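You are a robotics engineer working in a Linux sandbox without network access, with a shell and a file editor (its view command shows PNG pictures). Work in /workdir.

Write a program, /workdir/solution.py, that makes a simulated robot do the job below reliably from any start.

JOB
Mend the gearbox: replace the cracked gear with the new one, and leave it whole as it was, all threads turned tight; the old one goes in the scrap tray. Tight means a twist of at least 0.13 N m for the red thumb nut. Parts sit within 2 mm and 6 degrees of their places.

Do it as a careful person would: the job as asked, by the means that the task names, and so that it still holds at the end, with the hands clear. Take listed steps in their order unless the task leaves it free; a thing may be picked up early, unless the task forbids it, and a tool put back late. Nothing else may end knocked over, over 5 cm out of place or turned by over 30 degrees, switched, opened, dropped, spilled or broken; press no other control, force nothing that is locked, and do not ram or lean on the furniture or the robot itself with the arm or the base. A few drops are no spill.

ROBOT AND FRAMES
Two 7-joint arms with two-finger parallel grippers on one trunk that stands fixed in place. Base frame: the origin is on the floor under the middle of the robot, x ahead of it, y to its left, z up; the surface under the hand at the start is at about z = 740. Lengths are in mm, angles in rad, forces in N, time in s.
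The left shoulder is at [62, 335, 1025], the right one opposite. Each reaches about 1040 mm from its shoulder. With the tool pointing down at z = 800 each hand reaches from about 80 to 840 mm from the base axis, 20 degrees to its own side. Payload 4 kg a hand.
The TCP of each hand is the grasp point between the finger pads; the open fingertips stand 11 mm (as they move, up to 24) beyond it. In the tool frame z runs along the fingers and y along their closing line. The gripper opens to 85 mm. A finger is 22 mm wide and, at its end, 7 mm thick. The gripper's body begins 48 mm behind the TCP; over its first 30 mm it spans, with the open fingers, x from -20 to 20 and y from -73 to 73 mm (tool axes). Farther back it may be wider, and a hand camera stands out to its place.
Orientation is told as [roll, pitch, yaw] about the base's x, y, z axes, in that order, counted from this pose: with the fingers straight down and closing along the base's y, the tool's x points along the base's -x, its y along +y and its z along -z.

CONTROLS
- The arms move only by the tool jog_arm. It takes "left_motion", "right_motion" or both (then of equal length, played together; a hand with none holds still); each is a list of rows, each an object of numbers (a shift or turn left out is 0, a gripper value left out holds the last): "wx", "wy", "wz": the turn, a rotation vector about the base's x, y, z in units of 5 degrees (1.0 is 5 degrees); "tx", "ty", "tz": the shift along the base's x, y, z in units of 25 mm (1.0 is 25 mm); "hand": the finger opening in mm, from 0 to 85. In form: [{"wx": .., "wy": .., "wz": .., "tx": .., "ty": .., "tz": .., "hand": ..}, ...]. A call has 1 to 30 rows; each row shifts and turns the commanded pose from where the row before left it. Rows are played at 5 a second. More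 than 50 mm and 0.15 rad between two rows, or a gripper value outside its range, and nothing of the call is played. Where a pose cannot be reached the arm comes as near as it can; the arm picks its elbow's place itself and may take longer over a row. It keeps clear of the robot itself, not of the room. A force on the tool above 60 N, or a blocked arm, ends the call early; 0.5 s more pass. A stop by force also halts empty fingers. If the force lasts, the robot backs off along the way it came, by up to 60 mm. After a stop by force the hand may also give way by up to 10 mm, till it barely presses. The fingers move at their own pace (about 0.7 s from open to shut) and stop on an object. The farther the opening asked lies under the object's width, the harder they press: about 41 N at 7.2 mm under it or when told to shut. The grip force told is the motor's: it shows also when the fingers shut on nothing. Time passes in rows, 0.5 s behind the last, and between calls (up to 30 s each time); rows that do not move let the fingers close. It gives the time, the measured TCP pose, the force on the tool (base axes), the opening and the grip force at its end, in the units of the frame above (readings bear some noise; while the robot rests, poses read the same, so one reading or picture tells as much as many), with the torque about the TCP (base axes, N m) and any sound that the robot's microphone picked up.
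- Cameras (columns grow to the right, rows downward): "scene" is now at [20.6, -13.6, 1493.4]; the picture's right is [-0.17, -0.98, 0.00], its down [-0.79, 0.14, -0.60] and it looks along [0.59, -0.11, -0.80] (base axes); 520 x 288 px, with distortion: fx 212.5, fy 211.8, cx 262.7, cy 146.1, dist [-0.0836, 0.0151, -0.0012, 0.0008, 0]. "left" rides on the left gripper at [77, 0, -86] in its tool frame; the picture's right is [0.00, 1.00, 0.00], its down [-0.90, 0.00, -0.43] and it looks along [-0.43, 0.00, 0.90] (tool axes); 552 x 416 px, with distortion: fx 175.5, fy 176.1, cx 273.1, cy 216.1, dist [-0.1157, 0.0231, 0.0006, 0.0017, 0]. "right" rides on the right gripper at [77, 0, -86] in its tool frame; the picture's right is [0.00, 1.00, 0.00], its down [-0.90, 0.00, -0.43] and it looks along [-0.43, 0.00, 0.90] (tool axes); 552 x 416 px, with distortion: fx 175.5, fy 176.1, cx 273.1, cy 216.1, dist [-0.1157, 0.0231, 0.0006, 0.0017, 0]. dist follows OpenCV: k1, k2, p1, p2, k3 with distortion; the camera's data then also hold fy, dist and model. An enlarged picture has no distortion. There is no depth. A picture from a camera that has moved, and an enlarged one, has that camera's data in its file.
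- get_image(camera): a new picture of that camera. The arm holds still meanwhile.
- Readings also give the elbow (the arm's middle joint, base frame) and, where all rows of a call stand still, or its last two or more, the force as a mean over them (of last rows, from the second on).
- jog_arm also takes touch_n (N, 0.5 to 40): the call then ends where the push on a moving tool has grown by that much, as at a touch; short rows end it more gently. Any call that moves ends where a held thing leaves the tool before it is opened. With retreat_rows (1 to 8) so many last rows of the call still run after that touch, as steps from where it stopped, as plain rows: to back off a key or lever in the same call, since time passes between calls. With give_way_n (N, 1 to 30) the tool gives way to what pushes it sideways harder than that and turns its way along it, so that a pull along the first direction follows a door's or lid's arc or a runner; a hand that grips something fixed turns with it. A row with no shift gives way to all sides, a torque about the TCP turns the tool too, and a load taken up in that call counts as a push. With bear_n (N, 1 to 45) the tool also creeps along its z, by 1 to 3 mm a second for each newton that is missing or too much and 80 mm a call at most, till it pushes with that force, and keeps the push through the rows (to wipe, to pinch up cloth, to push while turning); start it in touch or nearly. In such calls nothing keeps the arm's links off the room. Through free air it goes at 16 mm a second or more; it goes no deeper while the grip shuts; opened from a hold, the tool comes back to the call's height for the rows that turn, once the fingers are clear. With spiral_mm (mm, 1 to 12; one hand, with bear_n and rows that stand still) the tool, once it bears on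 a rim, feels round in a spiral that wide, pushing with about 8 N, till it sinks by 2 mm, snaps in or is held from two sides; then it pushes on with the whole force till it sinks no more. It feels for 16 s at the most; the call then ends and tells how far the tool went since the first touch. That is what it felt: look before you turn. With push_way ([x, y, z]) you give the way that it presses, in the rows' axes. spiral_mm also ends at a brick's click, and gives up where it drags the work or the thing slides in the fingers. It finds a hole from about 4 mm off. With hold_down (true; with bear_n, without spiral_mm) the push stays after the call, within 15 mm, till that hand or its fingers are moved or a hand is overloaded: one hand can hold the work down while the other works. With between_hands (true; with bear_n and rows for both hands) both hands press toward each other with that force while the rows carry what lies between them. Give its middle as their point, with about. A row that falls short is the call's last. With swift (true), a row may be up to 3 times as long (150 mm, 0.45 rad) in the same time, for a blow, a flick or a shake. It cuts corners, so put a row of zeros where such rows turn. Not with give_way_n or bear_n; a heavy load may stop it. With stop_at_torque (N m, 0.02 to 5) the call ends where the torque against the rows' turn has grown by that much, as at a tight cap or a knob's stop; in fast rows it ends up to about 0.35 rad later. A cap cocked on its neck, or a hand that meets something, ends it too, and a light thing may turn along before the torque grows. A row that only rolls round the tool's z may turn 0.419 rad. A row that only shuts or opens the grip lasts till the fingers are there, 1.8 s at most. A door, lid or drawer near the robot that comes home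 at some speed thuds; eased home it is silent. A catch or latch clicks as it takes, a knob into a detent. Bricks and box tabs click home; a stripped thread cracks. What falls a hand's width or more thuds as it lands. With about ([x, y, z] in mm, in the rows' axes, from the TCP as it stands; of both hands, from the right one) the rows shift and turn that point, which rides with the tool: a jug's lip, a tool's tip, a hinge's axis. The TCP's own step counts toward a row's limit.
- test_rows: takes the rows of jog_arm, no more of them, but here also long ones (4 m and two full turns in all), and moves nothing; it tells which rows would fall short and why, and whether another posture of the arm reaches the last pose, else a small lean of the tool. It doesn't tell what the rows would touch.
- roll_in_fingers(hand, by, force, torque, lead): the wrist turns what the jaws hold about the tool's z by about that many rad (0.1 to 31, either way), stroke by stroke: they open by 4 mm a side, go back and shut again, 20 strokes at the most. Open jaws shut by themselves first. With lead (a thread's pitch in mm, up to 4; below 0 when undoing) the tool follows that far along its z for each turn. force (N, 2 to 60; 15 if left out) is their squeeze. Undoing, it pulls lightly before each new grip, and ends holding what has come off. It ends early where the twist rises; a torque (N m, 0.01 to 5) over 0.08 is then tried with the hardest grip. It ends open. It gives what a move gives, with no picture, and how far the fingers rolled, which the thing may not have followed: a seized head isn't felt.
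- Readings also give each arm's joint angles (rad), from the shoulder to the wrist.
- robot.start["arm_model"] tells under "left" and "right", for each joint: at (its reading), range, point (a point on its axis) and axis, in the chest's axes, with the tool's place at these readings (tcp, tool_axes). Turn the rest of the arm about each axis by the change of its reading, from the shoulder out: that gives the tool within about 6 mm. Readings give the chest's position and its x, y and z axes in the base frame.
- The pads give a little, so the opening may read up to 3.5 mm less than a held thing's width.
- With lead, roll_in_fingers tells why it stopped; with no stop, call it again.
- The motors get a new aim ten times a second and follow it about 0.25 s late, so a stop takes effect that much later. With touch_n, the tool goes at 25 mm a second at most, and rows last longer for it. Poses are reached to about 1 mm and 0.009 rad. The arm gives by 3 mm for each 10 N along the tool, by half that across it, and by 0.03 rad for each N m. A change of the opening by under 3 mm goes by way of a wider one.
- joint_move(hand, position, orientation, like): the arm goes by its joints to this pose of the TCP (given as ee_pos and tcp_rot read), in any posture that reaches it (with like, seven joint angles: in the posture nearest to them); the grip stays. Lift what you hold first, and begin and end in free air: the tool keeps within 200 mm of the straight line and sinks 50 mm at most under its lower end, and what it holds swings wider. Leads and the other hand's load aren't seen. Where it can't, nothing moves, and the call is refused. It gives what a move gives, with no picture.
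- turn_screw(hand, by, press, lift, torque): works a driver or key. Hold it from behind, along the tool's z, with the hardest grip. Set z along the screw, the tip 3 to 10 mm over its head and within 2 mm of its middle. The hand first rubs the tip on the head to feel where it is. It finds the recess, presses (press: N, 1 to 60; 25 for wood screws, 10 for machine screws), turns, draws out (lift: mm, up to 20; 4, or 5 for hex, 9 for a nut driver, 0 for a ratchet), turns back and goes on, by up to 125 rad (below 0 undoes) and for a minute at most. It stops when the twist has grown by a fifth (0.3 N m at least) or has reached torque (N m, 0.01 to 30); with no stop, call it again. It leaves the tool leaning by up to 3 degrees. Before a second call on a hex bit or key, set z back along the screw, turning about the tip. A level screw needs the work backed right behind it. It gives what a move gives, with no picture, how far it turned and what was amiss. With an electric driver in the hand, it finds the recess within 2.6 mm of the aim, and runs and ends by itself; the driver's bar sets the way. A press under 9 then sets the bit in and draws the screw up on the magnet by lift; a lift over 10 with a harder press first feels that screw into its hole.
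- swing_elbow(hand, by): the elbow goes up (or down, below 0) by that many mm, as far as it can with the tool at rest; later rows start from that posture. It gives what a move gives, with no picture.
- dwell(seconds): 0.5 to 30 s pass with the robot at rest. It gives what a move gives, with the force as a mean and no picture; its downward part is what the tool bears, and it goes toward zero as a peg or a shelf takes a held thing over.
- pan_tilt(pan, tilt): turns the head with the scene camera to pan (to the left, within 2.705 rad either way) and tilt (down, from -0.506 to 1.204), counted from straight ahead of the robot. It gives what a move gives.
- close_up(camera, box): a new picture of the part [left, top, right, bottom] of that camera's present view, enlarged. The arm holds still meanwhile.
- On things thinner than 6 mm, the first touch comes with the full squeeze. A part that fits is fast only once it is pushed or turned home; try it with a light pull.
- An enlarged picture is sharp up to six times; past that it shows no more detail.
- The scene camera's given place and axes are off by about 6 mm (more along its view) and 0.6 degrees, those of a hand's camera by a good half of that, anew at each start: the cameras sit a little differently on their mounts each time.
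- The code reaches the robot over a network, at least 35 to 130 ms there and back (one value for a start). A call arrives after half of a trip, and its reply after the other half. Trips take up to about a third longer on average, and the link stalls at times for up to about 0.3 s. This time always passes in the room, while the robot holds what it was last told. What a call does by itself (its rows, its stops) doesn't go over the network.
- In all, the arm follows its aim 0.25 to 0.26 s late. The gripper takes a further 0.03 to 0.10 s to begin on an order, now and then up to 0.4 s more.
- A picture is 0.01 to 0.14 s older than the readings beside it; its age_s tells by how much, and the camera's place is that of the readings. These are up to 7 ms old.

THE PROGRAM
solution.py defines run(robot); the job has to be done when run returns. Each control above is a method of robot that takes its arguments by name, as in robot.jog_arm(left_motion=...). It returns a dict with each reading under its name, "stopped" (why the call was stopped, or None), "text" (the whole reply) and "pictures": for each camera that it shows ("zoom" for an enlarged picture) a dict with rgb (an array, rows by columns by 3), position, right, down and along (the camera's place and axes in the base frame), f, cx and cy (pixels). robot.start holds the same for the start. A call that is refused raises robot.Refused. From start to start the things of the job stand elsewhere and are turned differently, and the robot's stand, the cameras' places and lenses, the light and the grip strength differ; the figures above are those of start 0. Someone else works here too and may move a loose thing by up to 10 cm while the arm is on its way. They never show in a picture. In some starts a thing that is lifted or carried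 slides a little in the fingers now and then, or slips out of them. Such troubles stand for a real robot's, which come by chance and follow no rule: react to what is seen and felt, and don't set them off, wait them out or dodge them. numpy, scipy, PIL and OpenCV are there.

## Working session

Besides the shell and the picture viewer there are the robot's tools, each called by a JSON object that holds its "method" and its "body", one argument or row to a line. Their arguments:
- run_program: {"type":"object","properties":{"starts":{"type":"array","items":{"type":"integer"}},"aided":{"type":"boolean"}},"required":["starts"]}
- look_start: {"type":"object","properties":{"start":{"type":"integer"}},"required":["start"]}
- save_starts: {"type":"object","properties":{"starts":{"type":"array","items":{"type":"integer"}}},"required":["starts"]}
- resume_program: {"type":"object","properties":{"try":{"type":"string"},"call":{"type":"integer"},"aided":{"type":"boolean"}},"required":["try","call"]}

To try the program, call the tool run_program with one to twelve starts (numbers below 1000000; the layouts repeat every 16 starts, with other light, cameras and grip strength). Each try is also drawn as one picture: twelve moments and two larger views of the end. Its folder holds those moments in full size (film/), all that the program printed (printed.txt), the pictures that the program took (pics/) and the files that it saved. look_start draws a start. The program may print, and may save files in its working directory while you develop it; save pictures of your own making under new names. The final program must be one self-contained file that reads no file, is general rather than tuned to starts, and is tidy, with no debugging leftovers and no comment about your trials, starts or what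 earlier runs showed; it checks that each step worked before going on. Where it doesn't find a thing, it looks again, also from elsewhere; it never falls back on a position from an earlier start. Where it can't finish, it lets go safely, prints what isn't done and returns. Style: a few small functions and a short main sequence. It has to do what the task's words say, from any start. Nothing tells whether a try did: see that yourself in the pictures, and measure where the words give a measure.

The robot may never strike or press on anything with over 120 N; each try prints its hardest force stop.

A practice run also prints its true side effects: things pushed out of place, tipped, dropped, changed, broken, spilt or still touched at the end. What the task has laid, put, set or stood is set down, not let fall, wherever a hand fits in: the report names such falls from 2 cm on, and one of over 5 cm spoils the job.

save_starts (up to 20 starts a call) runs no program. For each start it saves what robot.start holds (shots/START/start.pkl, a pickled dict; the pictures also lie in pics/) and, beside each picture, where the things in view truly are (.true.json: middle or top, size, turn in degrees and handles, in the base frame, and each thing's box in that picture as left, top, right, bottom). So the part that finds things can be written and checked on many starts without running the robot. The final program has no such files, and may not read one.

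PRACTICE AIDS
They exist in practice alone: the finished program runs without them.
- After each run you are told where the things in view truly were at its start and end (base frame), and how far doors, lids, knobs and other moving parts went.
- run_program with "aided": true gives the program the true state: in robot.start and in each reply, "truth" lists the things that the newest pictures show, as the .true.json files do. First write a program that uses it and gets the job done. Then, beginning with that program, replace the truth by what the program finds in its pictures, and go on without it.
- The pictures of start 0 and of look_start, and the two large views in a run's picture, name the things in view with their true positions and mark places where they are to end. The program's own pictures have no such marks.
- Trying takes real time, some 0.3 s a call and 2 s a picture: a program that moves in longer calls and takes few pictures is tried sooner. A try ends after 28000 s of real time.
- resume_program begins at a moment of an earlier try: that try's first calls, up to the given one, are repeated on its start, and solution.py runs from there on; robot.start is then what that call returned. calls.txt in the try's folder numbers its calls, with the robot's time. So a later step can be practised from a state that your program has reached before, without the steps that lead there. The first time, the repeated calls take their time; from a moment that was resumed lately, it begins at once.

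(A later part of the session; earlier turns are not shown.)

View /workdir/m1.png

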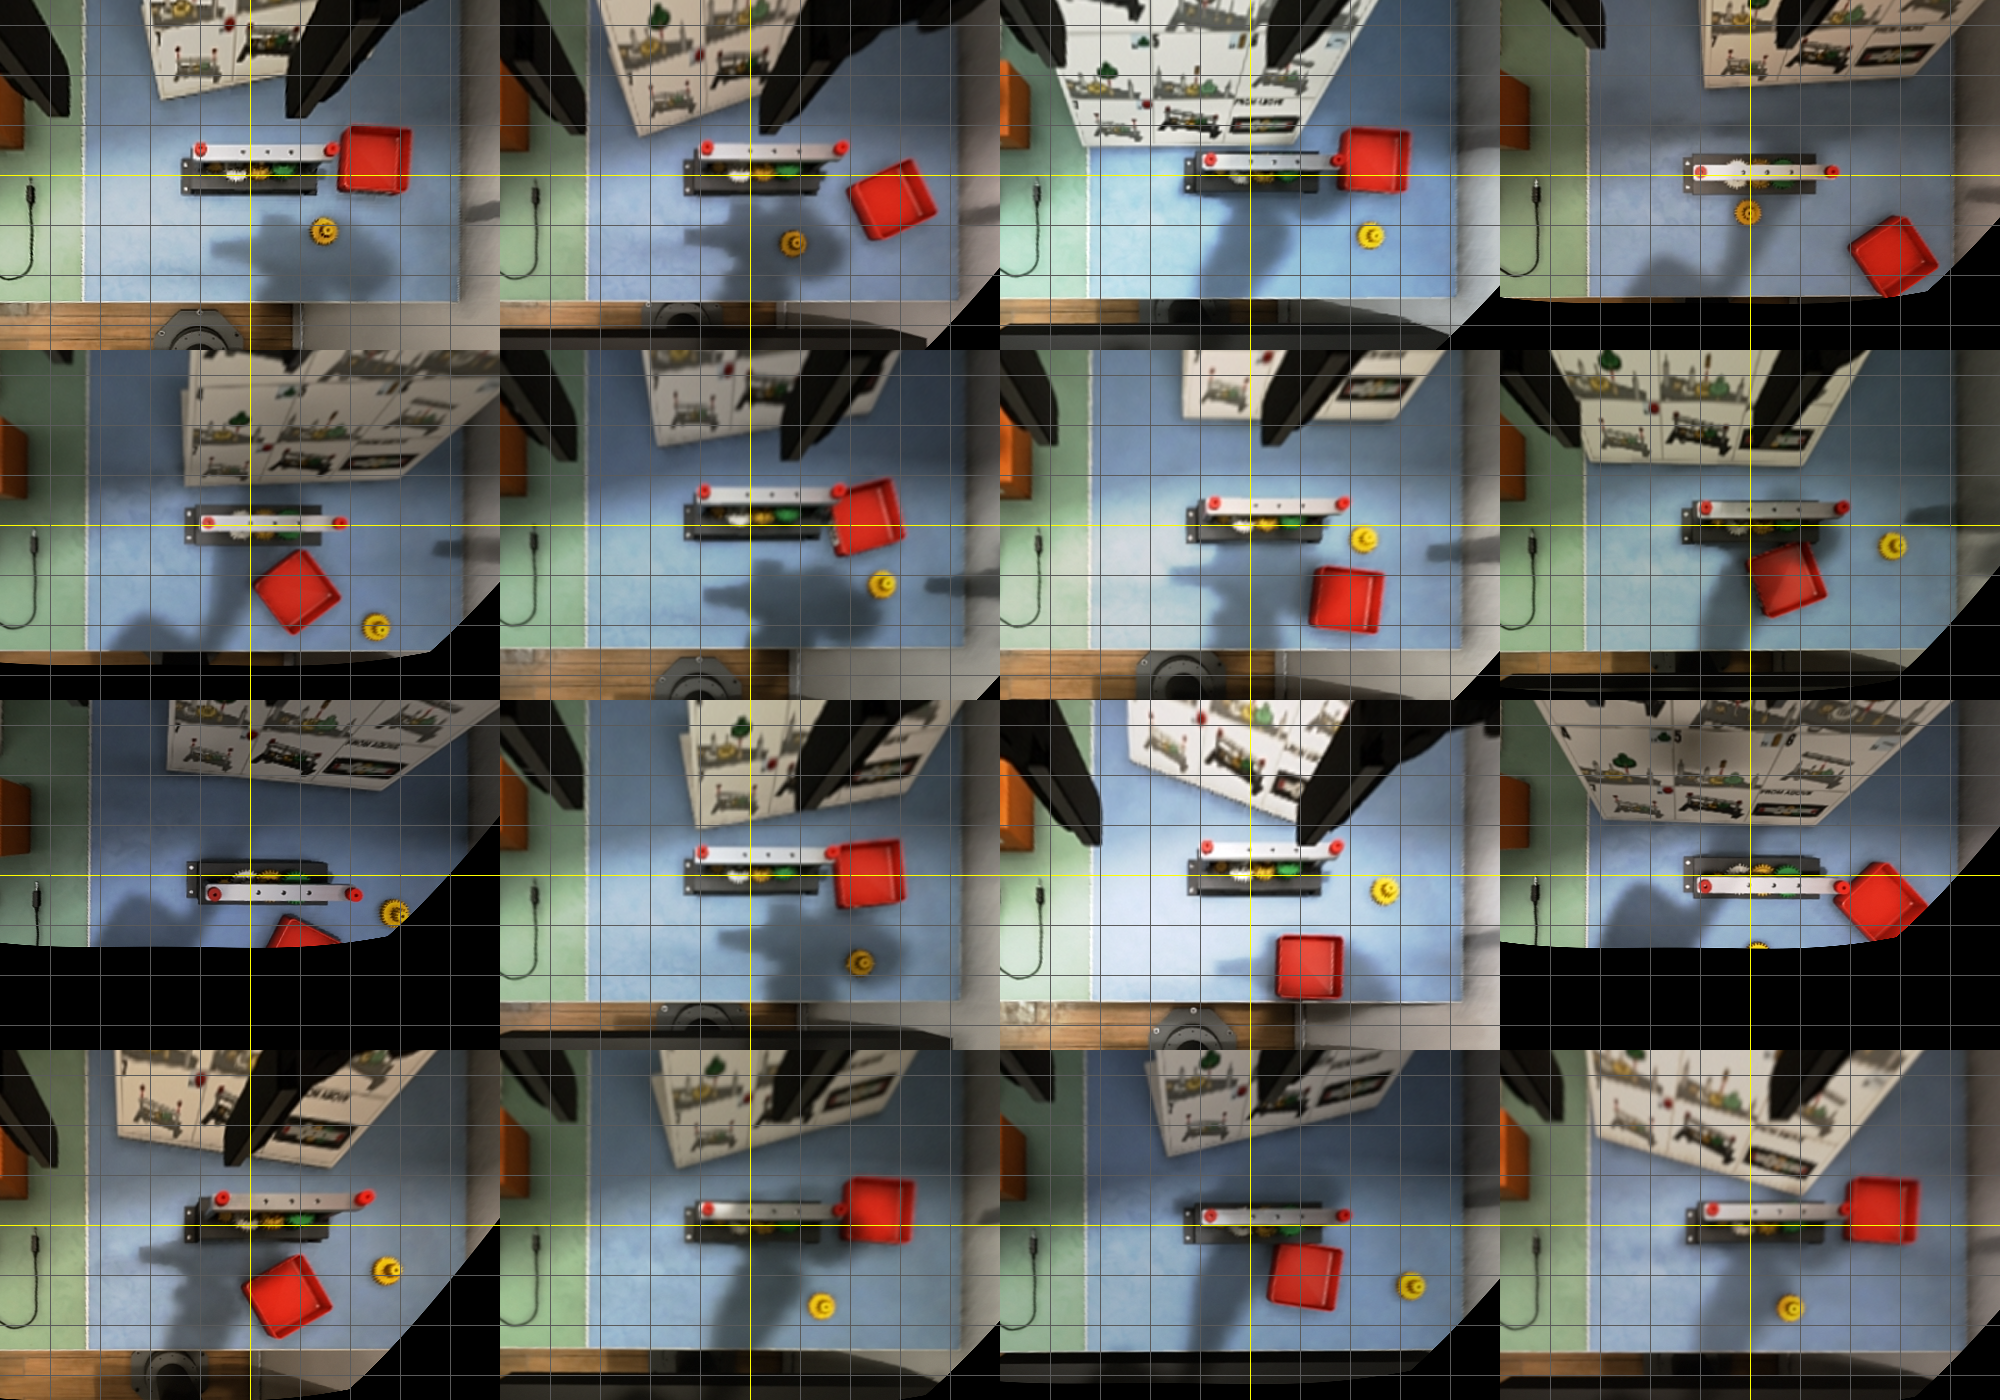

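{"method": "run_program", "body": {
  "starts": [0],
  "aided": true
}}

```text
start 0: the program crashed; ended at 213 s after 13 calls; force stops 0; side effects: drive nut1 is still touched; picture: runs/006_start0/film.png
truly, at the start (base frame, mm): white gear middle [584.0, -26.0, 799.0], turned -90.0 degrees; new gear middle [476.0, -207.0, 749.0], turned 113.0 degrees; green gear middle [584.0, -103.0, 808.0], turned -90.0 degrees; bridge bar middle [584.0, -60.0, 826.0], turned -90.0 degrees; red thumb nut middle [584.0, 42.0, 836.0], turned -90.0 degrees; red thumb nut middle [584.0, -162.0, 836.0], turned -90.0 degrees; cracked gear middle [584.0, -64.0, 794.0], turned -90.0 degrees; scrap tray top [609.0, -295.0, 744.0], turned -94.0 degrees; scrap tray middle [609.0, -295.0, 754.0], turned -94.0 degrees; motor pinion middle [584.0, 12.0, 781.0], turned to 0.0 degrees (shut 0.0, open 360.0)
truly, at the end (base frame, mm): white gear middle [584.0, -26.0, 799.0], turned -90.0 degrees; new gear middle [476.0, -207.0, 749.0], turned 113.0 degrees; green gear middle [584.0, -103.0, 808.0], turned -90.0 degrees; brass sleeve middle [584.0, -64.0, 812.0], turned -90.0 degrees; bridge bar middle [584.0, -60.0, 826.0], turned -90.0 degrees; red thumb nut middle [584.0, 42.0, 836.0], turned -90.0 degrees; red thumb nut middle [504.0, -2.0, 853.0], turned 77.0 degrees; cracked gear middle [584.0, -64.0, 794.0], turned -90.0 degrees; scrap tray top [609.0, -295.0, 744.0], turned -94.0 degrees; motor pinion middle [584.0, 12.0, 781.0], turned to 0.0 degrees (shut 0.0, open 360.0); scrap tray middle [609.0, -295.0, 754.0], turned -94.0 degrees; black lead middle [442.0, 412.0, 743.0]; gearbox leaflet middle [869.0, -71.0, 873.0], turned -78.0 degrees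; black plug middle [550.0, 367.0, 745.0], turned -90.0 degrees; black plug middle [550.0, 457.0, 745.0], turned -90.0 degrees; blue plug middle [550.0, 527.0, 745.0], turned -90.0 degrees
truly, parts that move: motor pinion turns from 0 (shut) to 360 (open) degrees: 0 at the start, 0 to 0 on the way, 0 at the end
'lead': -1.0, 'force': 30} t 72.7 [583.8, -162.1, 859.0] [0.001, -0.007, 0.53] F [-0.05, 0.07, 0.0] M [-0.03, 0.02, -0.01] w 29.2 0.1  ['fingers rolled: -14.661', 'strokes: 5']
roll {'by': -25.0, 'lead': -1.0, 'force': 30} t 141.3 [584.4, -162.3, 860.8] [0.012, -0.004, 0.53] F [-0.1, -0.13, 0.0] M [0.01, 0.03, -0.01] w 29.2 0.0  ['fingers rolled: -12.566', 'strokes: 5']
roll {'by': -25.0, 'lead': -1.0, 'force': 30} t 207.9 [583.2, -161.9, 868.5] [0.004, 0.002, 0.529] F [-0.1, -0.2, 0.1] M [0.03, 0.02, 0.0] w 19.7 40.4 it has come off its thread and is still held ['fingers rolled: -12.566', 'strokes: 5', 'stopped: it has come off its thread and is still held']
up t 209.1 [583.2, -161.5, 890.1] [0.002, 0.002, 0.529] F [0.6, 0.5, 0.5] M [0.02, 0.0, -0.01] w 19.7 40.6  
go t 211.7 [507.6, -6.2, 889.8] [0.001, 0.003, 1.377] F [-0.6, 0.5, 0.3] M [-0.06, -0.01, 0.01] w 19.7 40.5  ['right hand out of reach, approached as far as the arm can: row 8 (row 8: joint 7 at its end (1 is at the shoulder); short by 16.0 mm and 0.087 rad)']
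[('red thumb nut', [584.0, 42.0, 836.0], -90.0, 0), ('red thumb nut', [508.0, -6.0, 868.0], 76.0, 1)]
go t 212.7 [504.3, -2.4, 875.4] [0.002, -0.002, 1.398] F [0.0, -0.2, -0.4] M [0.02, 0.02, 0.02] w 19.7 41.0  ['right hand out of reach, approached as far as the arm can: row 1 (row 1: joint 7 at its end (1 is at the shoulder); short by 15.0 mm and 0.035 rad)']
Traceback (most recent call last):
  File "solution.py", line 69, in run
    park(a,xy,766,20,'nut')
    ~~~~^^^^^^^^^^^^^^^^^^^
  File "solution.py", line 54, in park
    a.go([*xy,z+8],Y); down(a,z-3); a.grip(w+14); T(a,name); up(a,z+50); T(a,name,(200,160,346,290)); up(a,890)
                       ~~~~^^^^^^^
  File "solution.py", line 49, in down
    a.jog(a.rows([0,0,z-a.p[2]],step=3),'down',touch_n=n)
    ~~~~~^^^^^^^^^^^^^^^^^^^^^^^^^^^^^^^^^^^^^^^^^^^^^^^^
  File "solution.py", line 16, in jog
    s.r=s.robot.jog_arm(**{s.h+'_motion':rows},**k); s.show(tag); return s.r
        ~~~~~~~~~~~~~~~^^^^^^^^^^^^^^^^^^^^^^^^^^^^
Refused: the rows must be a list of 1 to 30 entries
```

```bash
cd /workdir; grep -v -E '^(go|fine|up) ' runs/006_start0/printed.txt | cut -c1-190
```

```text
roll {'by': -25.0, 'lead': -1.0, 'force': 30} t 72.7 [583.8, -162.1, 859.0] [0.001, -0.007, 0.53] F [-0.05, 0.07, 0.0] M [-0.03, 0.02, -0.01] w 29.2 0.1  ['fingers rolled: -14.661', 'strokes
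roll {'by': -25.0, 'lead': -1.0, 'force': 30} t 141.3 [584.4, -162.3, 860.8] [0.012, -0.004, 0.53] F [-0.1, -0.13, 0.0] M [0.01, 0.03, -0.01] w 29.2 0.0  ['fingers rolled: -12.566', 'strokes
roll {'by': -25.0, 'lead': -1.0, 'force': 30} t 207.9 [583.2, -161.9, 868.5] [0.004, 0.002, 0.529] F [-0.1, -0.2, 0.1] M [0.03, 0.02, 0.0] w 19.7 40.4 it has come off its thread and is still
[('red thumb nut', [584.0, 42.0, 836.0], -90.0, 0), ('red thumb nut', [508.0, -6.0, 868.0], 76.0, 1)]
Traceback (most recent call last):
  File "solution.py", line 69, in run
    park(a,xy,766,20,'nut')
    ~~~~^^^^^^^^^^^^^^^^^^^
  File "solution.py", line 54, in park
    a.go([*xy,z+8],Y); down(a,z-3); a.grip(w+14); T(a,name); up(a,z+50); T(a,name,(200,160,346,290)); up(a,890)
                       ~~~~^^^^^^^
  File "solution.py", line 49, in down
    a.jog(a.rows([0,0,z-a.p[2]],step=3),'down',touch_n=n)
    ~~~~~^^^^^^^^^^^^^^^^^^^^^^^^^^^^^^^^^^^^^^^^^^^^^^^^
  File "solution.py", line 16, in jog
    s.r=s.robot.jog_arm(**{s.h+'_motion':rows},**k); s.show(tag); return s.r
        ~~~~~~~~~~~~~~~^^^^^^^^^^^^^^^^^^^^^^^^^^^^
Refused: the rows must be a list of 1 to 30 entries
```

View /workdir/runs/006_start0/film.png

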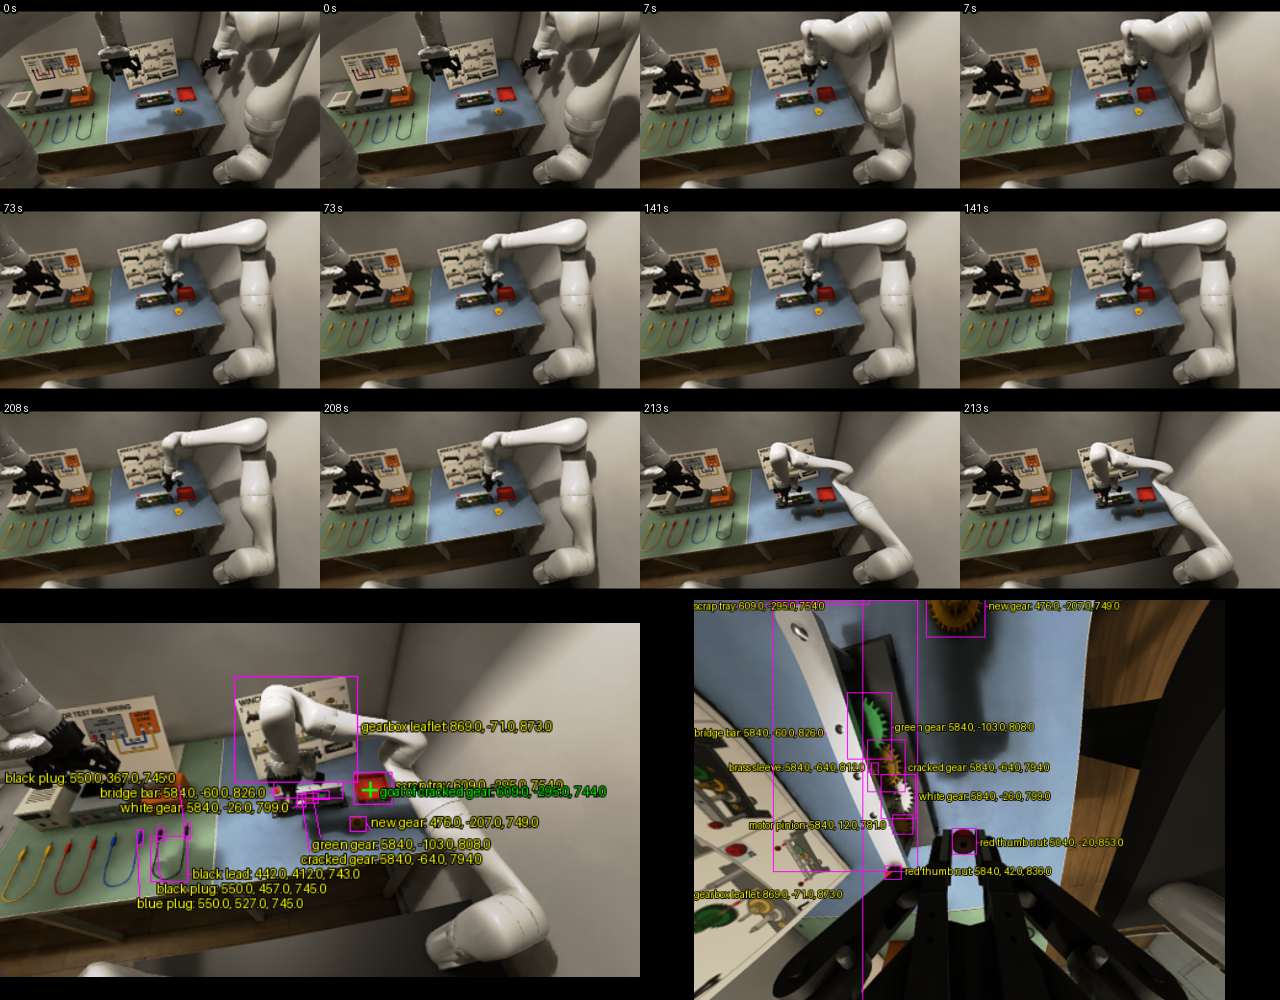

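```bash
cd /workdir; cat > base_exp.py <<'E'
import numpy as np, pickle
from scipy.spatial.transform import Rotation as Rot
Y=np.pi/2
def orient(yaw,tilt=0): return Rot.from_euler('ZY',[yaw,tilt])
def row(d=(0,0,0),w=(0,0,0)):
    return {k:float(v) for k,v in zip(['tx','ty','tz','wx','wy','wz'],[*np.divide(d,25),*np.degrees(w)/5]) if v}
class Arm:
    def __init__(s,robot,h='right'):
        s.robot=robot; s.h=h; s.r=robot.start; s.yaw=0.; s.tilt=0.; s.n=0
        e=s.r[h+'_tcp_rot']; s.yaw=e[2]
        if s.r['t']>0:
            j=s.r[h+'_joint angles'][6]
            s.yaw=e[2]+2*np.pi*round((j+3-e[2])/2/np.pi)
    @property
    def p(s): return np.array(s.r[s.h+'_ee_pos'])
    @property
    def F(s): return np.array(s.r.get(s.h+'_mean force',s.r[s.h+'_contact_force']))
    @property
    def w(s): return s.r[s.h+'_grip_width']
    def show(s,tag=''):
        r=s.r;h=s.h
        known=('ee_pos','tcp_rot','contact_force','mean force','moment','grip_width','finger_force','joint angles','elbow','chest','head pan','t:','joints allow')
        extra=[l[:150] for l in r['text'].split('\n') if not any(k in l[:32] for k in known)]
        print(tag,r['t'],r[h+'_ee_pos'],r[h+'_tcp_rot'],'F',s.F.round(1),'M',r[h+'_moment'],'w',r[h+'_grip_width'],r[h+'_finger_force'],'j7',r[h+'_joint angles'][6],'el',np.round(r[h+'_elbow']).astype(int),extra or '')
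    def jog(s,rows,tag='',**k):
        s.r=s.robot.jog_arm(**{s.h+'_motion':rows},**k); s.show(tag)
        if s.r['stopped'] and any('wz' in r for r in rows):
            y=Rot.from_euler('xyz',s.r[s.h+'_tcp_rot']).as_euler('ZYX')[0]
            j=s.r[s.h+'_joint angles'][6]
            s.yaw=y+2*np.pi*round((j+3-y)/2/np.pi)
        return s.r
    def go(s,p,yaw=None,tilt=0.,hand=None,step=40,tag='go',**k):
        yaw=s.yaw if yaw is None else yaw
        d=np.array(p,float)-s.p
        n=int(max(1,np.ceil(np.linalg.norm(d)/step),np.ceil(np.hypot(yaw-s.yaw,tilt-s.tilt)/.145)))
        R=[orient(s.yaw+(yaw-s.yaw)*i/n,s.tilt+(tilt-s.tilt)*i/n) for i in range(n+1)]
        rows=[row(d/n,(b*a.inv()).as_rotvec().round(9)) for a,b in zip(R,R[1:])]
        if hand is not None: rows[0]['hand']=float(hand)
        s.yaw,s.tilt=yaw,tilt
        if not k: rows+=[{}]
        for i in range(0,len(rows),30): s.jog(rows[i:i+30],tag,**k)
    def fine(s,p,**k):
        s.go(p,**k)
        for i in range(3):
            if np.abs(s.p-p).max()<.35: break
            s.go(p,tag='fine')
    def spin(s,by,step=.41):
        n=int(np.ceil(abs(by)/step)); s.yaw+=by
        return [row(w=(0,0,by/n)) for i in range(n)]
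    def grip(s,w): return s.jog([{'hand':float(w)},{},{}],'grip')
    def roll(s,**k):
        s.r=s.robot.roll_in_fingers(hand=s.h,**k); s.show('roll %s'%k); return s.r
    def zoom(s,tag,box=(200,200,346,330)):
        r=s.robot.close_up(camera=s.h,box=list(box)) if box else s.robot.get_image(camera=s.h)
        s.n+=1
        pickle.dump(dict(pic=list(r['pictures'].values())[0],truth=r.get('truth'),r={k:v for k,v in s.r.items() if k not in('pictures','truth')}),open('%03d_%s.pkl'%(s.n,tag),'wb'))
        return r
def truth(r,name=''):
    return [(t['centre'],t.get('yaw'),t.get('tilt')) for t in r.get('truth',[]) if name in t['name'] and 'centre' in t]
def down(a,z,n=3): a.go([*a.p[:2],z],step=3,tag='down',touch_n=n)
def up(a,z): a.go([*a.p[:2],z],step=15,tag='up')
def T(a,tag,name,box=(200,200,346,330)):
    t=truth(a.zoom(name+'_'+tag,box),name); print('   T',tag,name,t); return t
TOP=(215,75,331,190); MID=(200,160,346,290)
def top(a,xy,name,z=860):
    a.go([xy[0]+77*np.cos(a.yaw),xy[1]+77*np.sin(a.yaw),z]); return T(a,'top',name,TOP)
def park(a,xy,z,w,name):
    a.go([*xy,890],Y); T(a,'carry',name)
    a.go([*xy,z+8]); down(a,z-3); a.grip(w+14); T(a,'set',name); up(a,z+50); T(a,'over',name,MID); up(a,890)
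def pick(a,xy,z,w,name,yaw=Y):
    a.go([*xy,890],yaw,hand=w+14); T(a,'high',name,MID)
    a.fine([*xy,z]); T(a,'around',name); a.grip(0); T(a,'held',name); up(a,890); T(a,'lifted',name)
def undo(a,xy):
    a.go([*xy,900],Y,hand=30); a.jog(a.spin(.6-a.yaw))
    a.fine([*xy,856])
    for i in range(12):
        a.jog([{'hand':0.}]+a.spin(4.9)+[row((0,0,2.3)),{},{}],'undo')
        if a.F[2]>-2: break
        d=np.array([*(xy-a.p[:2]),-1.5])
        a.jog([row((0,0,-1.5)),{'hand':29.}]+a.spin(-4.9)+[row((*d[:2],0))],'back')
    up(a,890); T(a,'off','nut'); a.jog(a.spin(Y-a.yaw))
E
cat base_exp.py - > solution.py <<'E'
def run(robot):
    a=Arm(robot); L=Arm(robot,'left')
    c=np.array(truth(robot.start,'bridge')[0][0][:2])
    L.go([380,420,1120],0)
    a.r=L.r
    a.go([*(c+[-20,-100]),1090],Y/2); a.zoom('survey',None)
    a.go([*(c+[-60,-170]),1050],0); a.zoom('survey',None); a.zoom('surveyz',(120,20,426,250))
    a.go([*(c+[-60,120]),1050],0); a.zoom('survey',None)
    for yaw,tilt,off,z in ((.2,0,77,930),(.2,0,10,930),(Y,0,77,930),(Y,0,0,940),(Y,.35,0,940),(Y,-.35,20,940),(2.9,0,30,950)):
        a.go([c[0]+off*np.cos(yaw),c[1]+off*np.sin(yaw),z],yaw,tilt); a.zoom('cal',(113,20,433,290))
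    for y,xy in ((-102,(-105,130)),(102,(-105,190))):
        undo(a,c+[0,y]); park(a,c+xy,766,20,'nut'); top(a,c+xy,'nut'); up(a,890)
    pick(a,c,847.5,24,'bar'); park(a,c+(-190,150),765.5,24,'bar'); top(a,c+(-190,150),'bar',900)
    pick(a,c+(0,-4.2),830.5,12,'sleeve'); park(a,c+(-105,250),767.5,12,'sleeve'); top(a,c+(-105,250),'sleeve'); up(a,890)
    pick(a,c+(0,-42.5),829.5,20,'green'); park(a,c+(-105,60),774.5,20,'green'); top(a,c+(-105,60),'green'); up(a,890)
    tray=truth(robot.start,'tray')[0][0][:2]
    pick(a,c+(0,-4.2),818.5,28,'crack'); top(a,c,'crack',890); park(a,tray,777.5,28,'crack')
E
```

```text
(no output)
```

{"method": "run_program", "body": {
  "starts": [0,2,9],
  "aided": true
}}

```text
start 0: the program ran to its end; ended at 239 s after 162 calls; force stops 1, the hardest at 60 N; side effects: none; picture: runs/007_start0/film.png
truly, at the start (base frame, mm): white gear middle [584.0, -26.0, 799.0], turned -90.0 degrees; new gear middle [476.0, -207.0, 749.0], turned 113.0 degrees; green gear middle [584.0, -103.0, 808.0], turned -90.0 degrees; bridge bar middle [584.0, -60.0, 826.0], turned -90.0 degrees; red thumb nut middle [584.0, 42.0, 836.0], turned -90.0 degrees; red thumb nut middle [584.0, -162.0, 836.0], turned -90.0 degrees; cracked gear middle [584.0, -64.0, 794.0], turned -90.0 degrees; scrap tray top [609.0, -295.0, 744.0], turned -94.0 degrees; scrap tray middle [609.0, -295.0, 754.0], turned -94.0 degrees; motor pinion middle [584.0, 12.0, 781.0], turned to 0.0 degrees (shut 0.0, open 360.0)
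truly, at the end (base frame, mm): white gear middle [584.0, -26.0, 800.0], turned -89.0 degrees; new gear middle [476.0, -207.0, 749.0], turned 113.0 degrees; green gear middle [584.0, -103.0, 808.0], turned -90.0 degrees; bridge bar middle [584.0, -61.0, 826.0], turned -90.0 degrees; red thumb nut middle [584.0, 42.0, 837.0], turned -82.0 degrees; red thumb nut middle [584.0, -162.0, 840.0], turned -114.0 degrees; cracked gear middle [584.0, -64.0, 794.0], turned -92.0 degrees; scrap tray top [609.0, -295.0, 744.0], turned -94.0 degrees; motor pinion middle [584.0, 12.0, 781.0], turned to 0.0 degrees (shut 0.0, open 360.0); scrap tray middle [609.0, -295.0, 754.0], turned -94.0 degrees; gearbox leaflet middle [869.0, -71.0, 873.0], turned -78.0 degrees; black lead middle [442.0, 412.0, 743.0]; blue lead middle [442.0, 572.0, 743.0]; black plug middle [550.0, 457.0, 745.0], turned -90.0 degrees; black plug middle [550.0, 367.0, 745.0], turned -90.0 degrees; blue plug middle [550.0, 527.0, 745.0], turned -90.0 degrees
truly, parts that move: motor pinion turns from 0 (shut) to 360 (open) degrees: 0 at the start, 0 to 0 on the way, 0 at the end
25.9 [584.0, -65.0, 818.3] [0.016, -0.001, 1.592] F [ 1.2 -0.   0.1] M [0.0, -0.01, 0.02] w 28.0 40.6 j7 -1.393 el [ 283  -20 1198] ['stops so far: 1']
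   T held crack [([584.0, -64.0, 794.0], -90.0, 0)]
up 227.8 [583.8, -68.3, 842.3] [0.033, 0.032, 1.574] F [ 2.9  1.2 -2.5] M [-0.02, -0.06, -0.03] w 23.9 41.3 j7 -1.45 el [ 287  -26 1209] ['stops so far: 2, the hardest at 60 N', 'stopped in row 6 (right hand): the force on the tool passed its limit at 60 N (the readings are from after the stop); the commanded pose is now the me']
   T lifted crack [([584.0, -64.0, 794.0], -92.0, 0)]
go 229.9 [585.3, -47.2, 848.5] [0.065, 0.228, 1.569] F [ 1.1  0.2 -1.3] M [-0.03, 0.0, 0.16] w 23.9 40.9 j7 -1.677 el [ 293  -10 1169] ['stops so far: 3, the hardest at 60 N', 'stopped in row 4 (right hand): the arm was blocked; the commanded pose is now the measured one']
   T top crack [([584.0, -64.0, 794.0], -92.0, 0)]
go 231.4 [586.5, -57.5, 850.8] [0.073, 0.005, 1.567] F [-1.  -3.1  0.5] M [0.08, -0.01, -0.04] w 23.9 40.2 j7 -1.485 el [ 300  -31 1198] ['stops so far: 4, the hardest at 60 N', 'stopped in row 4 (right hand): the arm was blocked; the commanded pose is now the measured one']
   T carry crack [([584.0, -64.0, 794.0], -92.0, 0)]
go 233.2 [584.6, -112.4, 829.4] [0.126, -0.187, 1.545] F [ -6.7 -17.2  -2.3] M [-0.09, -0.55, -0.05] w 23.9 40.6 j7 -1.215 el [ 332  -69 1208] ['stops so far: 5, the hardest at 60 N', 'stopped in row 6 (right hand): the arm was blocked; the commanded pose is now the measured one']
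down 234.3 [584.6, -112.4, 829.2] [0.12, -0.186, 1.546] F [ 0.1 -1.5 -0.1] M [0.06, -0.21, -0.03] w 23.9 41.1 j7 -1.21 el [ 335  -70 1208] ['stops so far: 5, the hardest at 60 N', "stopped in row 2 (right hand): the force on the tool changed by as much as was asked; the commanded pose now lies on the row's line, as far along as t"]
grip 235.8 [584.7, -112.4, 829.1] [0.129, -0.188, 1.545] F [-0.3 -0.4 -0. ] M [0.0, -0.04, -0.03] w 42.0 0.1 j7 -1.215 el [ 336  -68 1207] ['stops so far: 5, the hardest at 60 N']
   T set crack [([584.0, -64.0, 794.0], -92.0, 0)]
up 236.9 [584.7, -112.2, 828.1] [0.129, -0.188, 1.545] F [ 0.1 -0.3  0.7] M [-0.01, -0.01, 0.02] w 42.0 0.1 j7 -1.213 el [ 338  -68 1208] ['stops so far: 5, the hardest at 60 N']
   T over crack [([584.0, -64.0, 794.0], -92.0, 0)]
up 238.9 [584.5, -112.1, 889.8] [0.127, -0.189, 1.545] F [-0.1 -1.2  0.1] M [-0.02, 0.01, 0.04] w 42.0 0.1 j7 -1.272 el [ 325  -80 1239] ['stops so far: 5, the hardest at 60 N']

start 2: the program ran to its end; ended at 278 s after 175 calls; force stops 1, the hardest at 68 N; side effects: none; picture: runs/007_start2/film.png
truly, at the start (base frame, mm): white gear middle [484.0, -26.0, 799.0], turned -90.0 degrees; new gear middle [363.0, -300.0, 749.0], turned 60.0 degrees; green gear middle [484.0, -103.0, 808.0], turned -90.0 degrees; bridge bar middle [484.0, -60.0, 826.0], turned -90.0 degrees; red thumb nut middle [484.0, 42.0, 836.0], turned -90.0 degrees; red thumb nut middle [484.0, -162.0, 836.0], turned -90.0 degrees; cracked gear middle [484.0, -64.0, 794.0], turned -90.0 degrees; scrap tray top [509.0, -295.0, 744.0], turned -94.0 degrees; scrap tray middle [509.0, -295.0, 754.0], turned -94.0 degrees; gearbox leaflet middle [638.0, 68.0, 873.0], turned -89.0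 degrees; motor pinion middle [484.0, 12.0, 781.0], turned to 0.0 degrees (shut 0.0, open 360.0)
truly, at the end (base frame, mm): white gear middle [484.0, -26.0, 799.0], turned -94.0 degrees; new gear middle [363.0, -300.0, 749.0], turned 60.0 degrees; green gear middle [379.0, -1.0, 753.0], turned -90.0 degrees; brass sleeve middle [380.0, 188.0, 749.0], turned -90.0 degrees; bridge bar middle [511.0, -54.0, 808.0], turned -74.0 degrees; red thumb nut middle [484.0, 42.0, 839.0], turned -57.0 degrees; red thumb nut middle [379.0, 69.0, 746.0], turned 130.0 degrees; cracked gear middle [484.0, -64.0, 794.0], turned -88.0 degrees; scrap tray top [509.0, -295.0, 744.0], turned -94.0 degrees; motor pinion middle [484.0, 12.0, 781.0], turned to 4.0 degrees (shut 0.0, open 360.0); gearbox leaflet middle [638.0, 68.0, 873.0], turned -89.0 degrees; scrap tray middle [509.0, -295.0, 754.0], turned -94.0 degrees; black lead middle [342.0, 412.0, 743.0]; black plug middle [450.0, 457.0, 745.0], turned -90.0 degrees; black plug middle [450.0, 367.0, 745.0], turned -90.0 degrees; blue plug middle [450.0, 527.0, 745.0], turned -90.0 degrees
truly, parts that move: motor pinion turns from 0 (shut) to 360 (open) degrees: 0 at the start, 0 to 4 on the way, 4 at the end
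'stopped in row 3 (right hand): the held thing left the tool; the commanded pose is now the measured one']
   T lifted crack [([484.0, -64.0, 794.0], -88.0, 0)]
go 269.8 [483.8, -58.5, 832.9] [0.002, 0.232, 1.595] F [ 0.1 -0.4  3. ] M [-0.12, -0.13, 0.05] w 6.2 39.0 j7 -1.707 el [ 196  -12 1264] ['hardest press of base, trunk or arm so far: 31 N', 'stops so far: 2, the hardest at 68 N', 'stopped in row 4 (right hand): the arm was blocked (hand on something outside); the commanded pose is now the measured one']
   T top crack [([484.0, -64.0, 794.0], -88.0, 0)]
go 271.1 [484.2, -65.4, 834.1] [0.01, -0.049, 1.498] F [-1.4  7.9 -3.8] M [0.71, -0.14, 0.04] w 5.2 38.0 j7 -1.496 el [ 217  -50 1301] ['hardest press of base, trunk or arm so far: 31 N', 'stops so far: 3, the hardest at 68 N', 'stopped in row 4 (right hand): the arm was blocked (hand on something outside); the commanded pose is now the measured one']
   T carry crack [([484.0, -64.0, 794.0], -88.0, 0)]
go 272.5 [483.8, -71.3, 833.3] [0.04, -0.276, 1.426] F [-2.7 -2.1  2.1] M [0.05, -0.34, -0.01] w 6.4 39.1 j7 -1.243 el [ 239  -86 1316] ['hardest press of base, trunk or arm so far: 31 N', 'stops so far: 4, the hardest at 68 N', 'stopped in row 4 (right hand): the arm was blocked (hand on something outside); the commanded pose is now the measured one']
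down 273.5 [483.7, -71.3, 833.4] [0.03, -0.274, 1.429] F [-1.8 -0.2  0.6] M [0.01, -0.43, 0.04] w 6.0 38.7 j7 -1.237 el [ 238  -82 1316] ['hardest press of base, trunk or arm so far: 31 N', 'stops so far: 4, the hardest at 68 N', "stopped in row 2 (right hand): the force on the tool changed by as much as was asked; the commanded pose now lies on the row's line, as far along as t"]
grip 275.0 [484.4, -70.5, 833.5] [0.05, -0.274, 1.424] F [-0.4 -0.1  0. ] M [0.0, -0.01, 0.0] w 41.8 0.0 j7 -1.251 el [ 241  -86 1315] ['hardest press of base, trunk or arm so far: 31 N', 'stops so far: 4, the hardest at 68 N']
   T set crack [([484.0, -64.0, 794.0], -88.0, 0)]
up 276.0 [485.9, -70.5, 831.9] [0.042, -0.276, 1.426] F [0.  0.2 6.9] M [-0.04, -0.14, -0.02] w 42.0 1.0 j7 -1.244 el [ 242  -83 1317] ['hardest press of base, trunk or arm so far: 31 N', 'stops so far: 4, the hardest at 68 N']
   T over crack [([484.0, -64.0, 794.0], -88.0, 0)]
up 277.6 [484.1, -71.2, 885.8] [0.05, -0.274, 1.424] F [ 0.2 -0.6 -0.4] M [-0.01, 0.02, 0.01] w 41.6 0.1 j7 -1.354 el [ 218 -100 1338] ['hardest press of base, trunk or arm so far: 31 N', 'stops so far: 4, the hardest at 68 N']

start 9: the program ran to its end; ended at 281 s after 170 calls; force stops 2, the hardest at 63 N; side effects: none; picture: runs/007_start9/film.png
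truly, at the start (base frame, mm): white gear middle [484.0, -26.0, 799.0], turned -90.0 degrees; new gear middle [313.0, -275.0, 749.0], turned 164.0 degrees; green gear middle [484.0, -103.0, 808.0], turned -90.0 degrees; bridge bar middle [484.0, -60.0, 826.0], turned -90.0 degrees; red thumb nut middle [484.0, 42.0, 836.0], turned -90.0 degrees; red thumb nut middle [484.0, -162.0, 836.0], turned -90.0 degrees; cracked gear middle [484.0, -64.0, 794.0], turned -90.0 degrees; scrap tray top [483.0, -282.0, 744.0], turned -85.0 degrees; scrap tray middle [483.0, -282.0, 754.0], turned -85.0 degrees; motor pinion middle [484.0, 12.0, 781.0], turned to 0.0 degrees (shut 0.0, open 360.0); gearbox leaflet middle [707.0, -141.0, 873.0], turned -80.0 degrees
truly, at the end (base frame, mm): white gear middle [484.0, -26.0, 799.0], turned -88.0 degrees; new gear middle [313.0, -275.0, 749.0], turned 164.0 degrees; green gear middle [484.0, -103.0, 808.0], turned -89.0 degrees; bridge bar middle [484.0, -60.0, 826.0], turned -90.0 degrees; red thumb nut middle [484.0, 42.0, 840.0], turned -156.0 degrees; red thumb nut middle [484.0, -162.0, 840.0], turned 114.0 degrees; cracked gear middle [484.0, -64.0, 794.0], turned -90.0 degrees; scrap tray top [483.0, -282.0, 744.0], turned -85.0 degrees; scrap tray middle [483.0, -282.0, 754.0], turned -85.0 degrees; gearbox leaflet middle [707.0, -141.0, 873.0], turned -80.0 degrees; motor pinion middle [484.0, 12.0, 781.0], turned to -2.7 degrees (shut 0.0, open 360.0); black lead middle [342.0, 412.0, 743.0]; black plug middle [450.0, 457.0, 745.0], turned -90.0 degrees; black plug middle [450.0, 367.0, 745.0], turned -90.0 degrees; blue plug middle [450.0, 527.0, 745.0], turned -90.0 degrees; motor stand middle [599.0, 447.0, 806.0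], turned -90.0 degrees
truly, parts that move: motor pinion turns from 0 (shut) to 360 (open) degrees: 0 at the start, -2.7 to 0 on the way, -2.7 at the end
 -0.47] w 31.4 48.5 j7 -2.484 el [ 260 -159 1352] ['hardest press of base, trunk or arm so far: 53 N', 'stops so far: 4, the hardest at 63 N']
   T held crack [([484.0, -64.0, 794.0], -93.0, 1)]
up 267.7 [483.3, -64.6, 831.3] [-0.164, 0.152, 1.571] F [-1.2 -3.1 16.4] M [0.06, 0.19, -0.7] w 24.3 50.0 j7 -2.454 el [ 264 -162 1355] ['hardest press of base, trunk or arm so far: 53 N', 'stops so far: 4, the hardest at 63 N', 'stopped in row 3 (right hand): the held thing left the tool; the commanded pose is now the measured one']
   T lifted crack [([484.0, -64.0, 794.0], -90.0, 0)]
go 269.6 [481.5, 19.4, 884.0] [-0.166, 0.178, 1.59] F [-0.3 -0.2  0.1] M [-0.03, 0.01, -0.01] w 0.0 40.0 j7 -2.487 el [ 246 -126 1343] ['hardest press of base, trunk or arm so far: 53 N', 'stops so far: 4, the hardest at 63 N', 'stopped in row 4 (right hand): the held thing left the tool; the commanded pose is now the measured one']
   T top crack [([484.0, -64.0, 794.0], -90.0, 0)]
go 272.4 [481.9, -280.4, 890.0] [-0.166, 0.176, 1.59] F [-0.2  0.6  0.4] M [0.02, 0.02, -0.01] w 0.0 40.3 j7 -2.005 el [ 218 -281 1413] ['hardest press of base, trunk or arm so far: 53 N', 'stops so far: 4, the hardest at 63 N']
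   T carry crack [([484.0, -64.0, 794.0], -90.0, 0)]
go 273.9 [482.1, -284.1, 786.1] [-0.166, 0.176, 1.59] F [ 1.   0.6 -0.2] M [-0.01, 0.02, 0.03] w 0.0 39.8 j7 -2.094 el [ 289 -247 1370] ['hardest press of base, trunk or arm so far: 53 N', 'stops so far: 4, the hardest at 63 N']
down 275.3 [483.4, -283.3, 775.0] [-0.166, 0.176, 1.59] F [ 0.5 -0.6  0.1] M [-0.04, -0.01, 0.0] w 0.0 40.6 j7 -2.1 el [ 296 -241 1359] ['hardest press of base, trunk or arm so far: 53 N', 'stops so far: 4, the hardest at 63 N']
grip 277.0 [483.4, -283.3, 775.1] [-0.166, 0.176, 1.59] F [ 0.1 -0.  -0.2] M [0.0, 0.01, 0.0] w 42.5 0.1 j7 -2.1 el [ 296 -241 1359] ['hardest press of base, trunk or arm so far: 53 N', 'stops so far: 4, the hardest at 63 N']
   T set crack [([484.0, -64.0, 794.0], -90.0, 0)]
up 278.7 [482.7, -283.0, 826.8] [-0.166, 0.176, 1.59] F [-0.3 -0.4  0.6] M [-0.02, -0.04, -0.01] w 42.5 0.1 j7 -2.077 el [ 260 -267 1390] ['hardest press of base, trunk or arm so far: 53 N', 'stops so far: 4, the hardest at 63 N']
   T over crack [([484.0, -64.0, 794.0], -90.0, 0)]
up 280.6 [483.1, -283.0, 891.3] [-0.166, 0.176, 1.59] F [-0.1  0.1  0. ] M [-0.01, 0.02, 0.01] w 42.5 0.2 j7 -1.997 el [ 215 -284 1412] ['hardest press of base, trunk or arm so far: 53 N', 'stops so far: 4, the hardest at 63 N']
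```

```bash
cd /workdir; ls runs; grep -v -E '^(go|fine|up) ' runs/007_start0/printed.txt | cut -c1-190 | head -60
```

```text
002_start0
003_start0
004_start0
005_start0
006_start0
007_start0
007_start2
007_start9
 30.1 [584.3, -162.2, 899.8] [0.0, -0.009, 0.597] F [-0.2  0.5  1.1] M [0.0, 0.03, -0.02] w 30.1 0.0 j7 -2.073 el [ 303  -23 1185] 
undo 37.2 [584.0, -162.1, 856.5] [0.002, -0.002, -0.78] F [-0.6  1.  -4.8] M [0.23, -0.06, 0.02] w 19.1 40.9 j7 1.415 el [ 406 -412 1251] 
back 42.6 [584.0, -162.3, 857.0] [0.002, -0.007, 0.601] F [-0.2  0.1  0.9] M [0.04, -0.01, 0.01] w 28.9 0.0 j7 -2.218 el [ 297  -73 1260] 
undo 48.3 [583.9, -162.0, 857.4] [-0.002, -0.007, -0.784] F [ 0.   1.2 -5.2] M [0.01, -0.03, 0.02] w 18.2 41.0 j7 1.412 el [ 411 -409 1250] 
back 53.6 [584.1, -162.4, 857.8] [-0.005, -0.003, 0.602] F [1.3 0.2 0.2] M [-0.01, 0.01, 0.01] w 29.3 0.0 j7 -2.155 el [ 295  -52 1229] 
undo 59.0 [584.0, -162.2, 858.4] [0.004, -0.005, -0.779] F [ 0.4  1.  -4.2] M [0.08, -0.08, 0.03] w 18.6 40.5 j7 1.412 el [ 409 -409 1248] 
back 64.4 [583.8, -161.8, 858.7] [0.0, -0.007, 0.602] F [-0.7 -0.6  0.3] M [0.0, -0.03, -0.01] w 28.3 0.1 j7 -2.229 el [ 298  -78 1264] 
undo 69.8 [583.9, -162.3, 859.3] [0.004, -0.005, -0.78] F [-0.3  0.8 -4.8] M [0.02, 0.0, -0.02] w 19.1 40.5 j7 1.414 el [ 409 -411 1247] 
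back 75.2 [584.5, -161.7, 859.6] [0.0, -0.005, 0.595] F [-0.4  0.   0.5] M [0.03, 0.01, 0.0] w 29.2 0.2 j7 -2.239 el [ 296  -76 1264] 
undo 80.9 [584.4, -162.5, 860.4] [0.002, -0.004, -0.778] F [-2.  -2.2 -1.8] M [0.11, -0.13, -0.04] w 19.7 40.6 j7 1.417 el [ 409 -413 1249] 
   T off nut [([584.0, 42.0, 836.0], -90.0, 0), ([584.0, -162.0, 840.0], -112.0, 0)]
 86.2 [584.3, -157.6, 897.4] [0.003, -0.01, 1.576] F [ 0.8  0.5 -0.3] M [-0.02, -0.01, 0.01] w 0.1 30.5 j7 -1.3 el [ 287  -85 1282] 
   T carry nut [([584.0, 42.0, 836.0], -90.0, 0), ([584.0, -162.0, 840.0], -112.0, 0)]
down 91.4 [479.0, 69.5, 764.2] [0.005, -0.009, 1.581] F [-1.3  0.4 -0.4] M [-0.03, -0.01, -0.03] w 0.1 30.3 j7 -1.679 el [ 195   26 1199] 
grip 93.1 [479.1, 69.6, 763.3] [0.003, -0.009, 1.581] F [-0.7  0.   1. ] M [-0.01, 0.02, 0.01] w 34.0 0.0 j7 -1.679 el [ 194   26 1200] 
   T set nut [([584.0, 42.0, 836.0], -90.0, 0), ([584.0, -162.0, 840.0], -112.0, 0)]
   T over nut [([584.0, 42.0, 836.0], -90.0, 0), ([584.0, -162.0, 840.0], -112.0, 0)]
   T top nut [([584.0, 42.0, 836.0], -90.0, 0), ([584.0, -162.0, 840.0], -112.0, 0)]
 102.9 [583.4, 42.7, 901.2] [0.0, -0.009, 0.604] F [-0.2 -0.3 -0.3] M [0.0, 0.0, -0.01] w 29.9 0.0 j7 -2.684 el [ 270  -10 1195] 
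undo 113.2 [584.3, 41.5, 857.2] [0.004, -0.009, -0.779] F [ 0.8  1.6 -2.8] M [0.06, 0.09, 0.01] w 19.0 40.4 j7 1.353 el [ 418 -224 1210] 
back 118.9 [584.4, 42.3, 857.5] [0.004, -0.008, 0.602] F [ 0.1 -0.5 -0.3] M [-0.01, -0.01, 0.01] w 28.8 0.1 j7 -2.658 el [ 268   -3 1184] 
undo 124.7 [584.1, 41.9, 858.0] [0.005, -0.01, -0.775] F [ 1.5 -1.5 -1.3] M [0.1, 0.0, 0.03] w 17.9 41.0 j7 1.325 el [ 426 -230 1205] 
   T off nut [([584.0, 42.0, 838.0], 113.0, 0), ([584.0, -162.0, 840.0], -112.0, 0)]
 130.2 [584.1, 43.1, 858.9] [0.016, 0.005, 1.585] F [ 14.6  10.  -22.5] M [0.27, -0.24, -0.02] w 17.9 41.3 j7 -1.78 el [ 284  -31 1213] 
   T carry nut [([584.0, 42.0, 837.0], -86.0, 0), ([584.0, -162.0, 840.0], -112.0, 0)]
down 135.3 [480.7, 127.7, 764.4] [0.04, -0.028, 1.607] F [0.4 0.2 0.4] M [-0.01, -0.02, -0.03] w 0.0 32.9 j7 -1.833 el [ 218   29 1187] ["stopped in row 4 (right hand): the force on the tool
grip 136.9 [480.7, 127.7, 764.4] [0.04, -0.028, 1.607] F [ 0.  -0.4  0.3] M [0.02, -0.02, -0.03] w 34.0 0.0 j7 -1.833 el [ 216   26 1188] 
   T set nut [([584.0, 42.0, 837.0], -86.0, 0), ([584.0, -162.0, 840.0], -112.0, 0)]
   T over nut [([584.0, 42.0, 837.0], -86.0, 0), ([584.0, -162.0, 840.0], -112.0, 0)]
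   T top nut [([584.0, 42.0, 837.0], -86.0, 0), ([584.0, -162.0, 840.0], -112.0, 0)]
   T high bar [([584.0, -60.0, 826.0], -90.0, 0)]
   T around bar [([584.0, -60.0, 826.0], -90.0, 0)]
grip 152.4 [584.8, -60.4, 848.0] [0.038, -0.028, 1.599] F [ 0.1 -0.  -0.1] M [0.03, -0.06, -0.22] w 24.6 40.0 j7 -1.494 el [ 298  -60 1248] 
   T held bar [([584.0, -60.0, 827.0], -90.0, 1)]
   T lifted bar [([584.0, -61.0, 826.0], -90.0, 0)]
   T carry bar [([584.0, -61.0, 826.0], -90.0, 0)]
down 159.9 [395.1, 89.3, 764.3] [0.024, -0.037, 1.602] F [-0.1 -0.1  0.8] M [0.0, -0.01, 0.01] w 0.0 32.4 j7 -1.721 el [ 144   21 1243] ["stopped in row 4 (right hand): the force on the tool
grip 161.5 [395.1, 89.3, 764.3] [0.024, -0.037, 1.602] F [ 0.  -0.2  0.3] M [-0.02, -0.02, 0.01] w 38.0 0.0 j7 -1.721 el [ 144   21 1243] 
   T set bar [([584.0, -61.0, 826.0], -90.0, 0)]
   T over bar [([584.0, -61.0, 826.0], -90.0, 0)]
   T top bar [([584.0, -61.0, 826.0], -90.0, 0)]
   T high sleeve []
   T around sleeve []
grip 175.4 [584.2, -64.2, 830.1] [0.025, -0.037, 1.599] F [-0.4  0.2  0.1] M [-0.03, 0.0, -0.15] w 24.0 40.6 j7 -1.468 el [ 298  -62 1246] 
   T held sleeve []
   T lifted sleeve []
   T carry sleeve []
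down 183.2 [479.8, 190.0, 764.1] [0.04, 0.007, 1.599] F [-0.1  0.1  0.1] M [0.02, 0.01, -0.01] w 0.1 32.7 j7 -2.08 el [ 233   32 1150] ['stops so far: 1', "stopped in row 4 (right hand): the
grip 184.9 [479.9, 190.1, 764.5] [0.039, 0.007, 1.599] F [-0.3  0.3  1. ] M [0.03, -0.05, 0.04] w 26.1 0.1 j7 -2.079 el [ 233   32 1150] ['stops so far: 1']
   T set sleeve []
   T over sleeve []
   T top sleeve []
   T high green [([584.0, -103.0, 808.0], -90.0, 0)]
   T around green [([584.0, -103.0, 808.0], -90.0, 0)]
grip 202.3 [584.4, -102.2, 830.0] [0.033, 0.007, 1.597] F [0.2 0.2 0.2] M [-0.02, 0.02, -0.09] w 24.0 40.5 j7 -1.323 el [ 298  -37 1209] ['stops so far: 1']
   T held green [([584.0, -103.0, 808.0], -90.0, 0)]
   T lifted green [([584.0, -103.0, 808.0], -90.0, 0)]
   T carry green [([584.0, -103.0, 808.0], -90.0, 0)]
down 209.3 [480.1, 0.0, 771.6] [0.016, -0.001, 1.592] F [0.  0.  0.1] M [0.02, 0.03, 0.02] w 0.0 32.7 j7 -1.435 el [ 195   32 1197] ['stops so far: 1']
grip 210.9 [480.1, 0.0, 771.8] [0.016, -0.001, 1.592] F [ 0.1  0.1 -0.3] M [0.02, 0.01, 0.02] w 34.2 0.0 j7 -1.435 el [ 195   32 1197] ['stops so far: 1']
```

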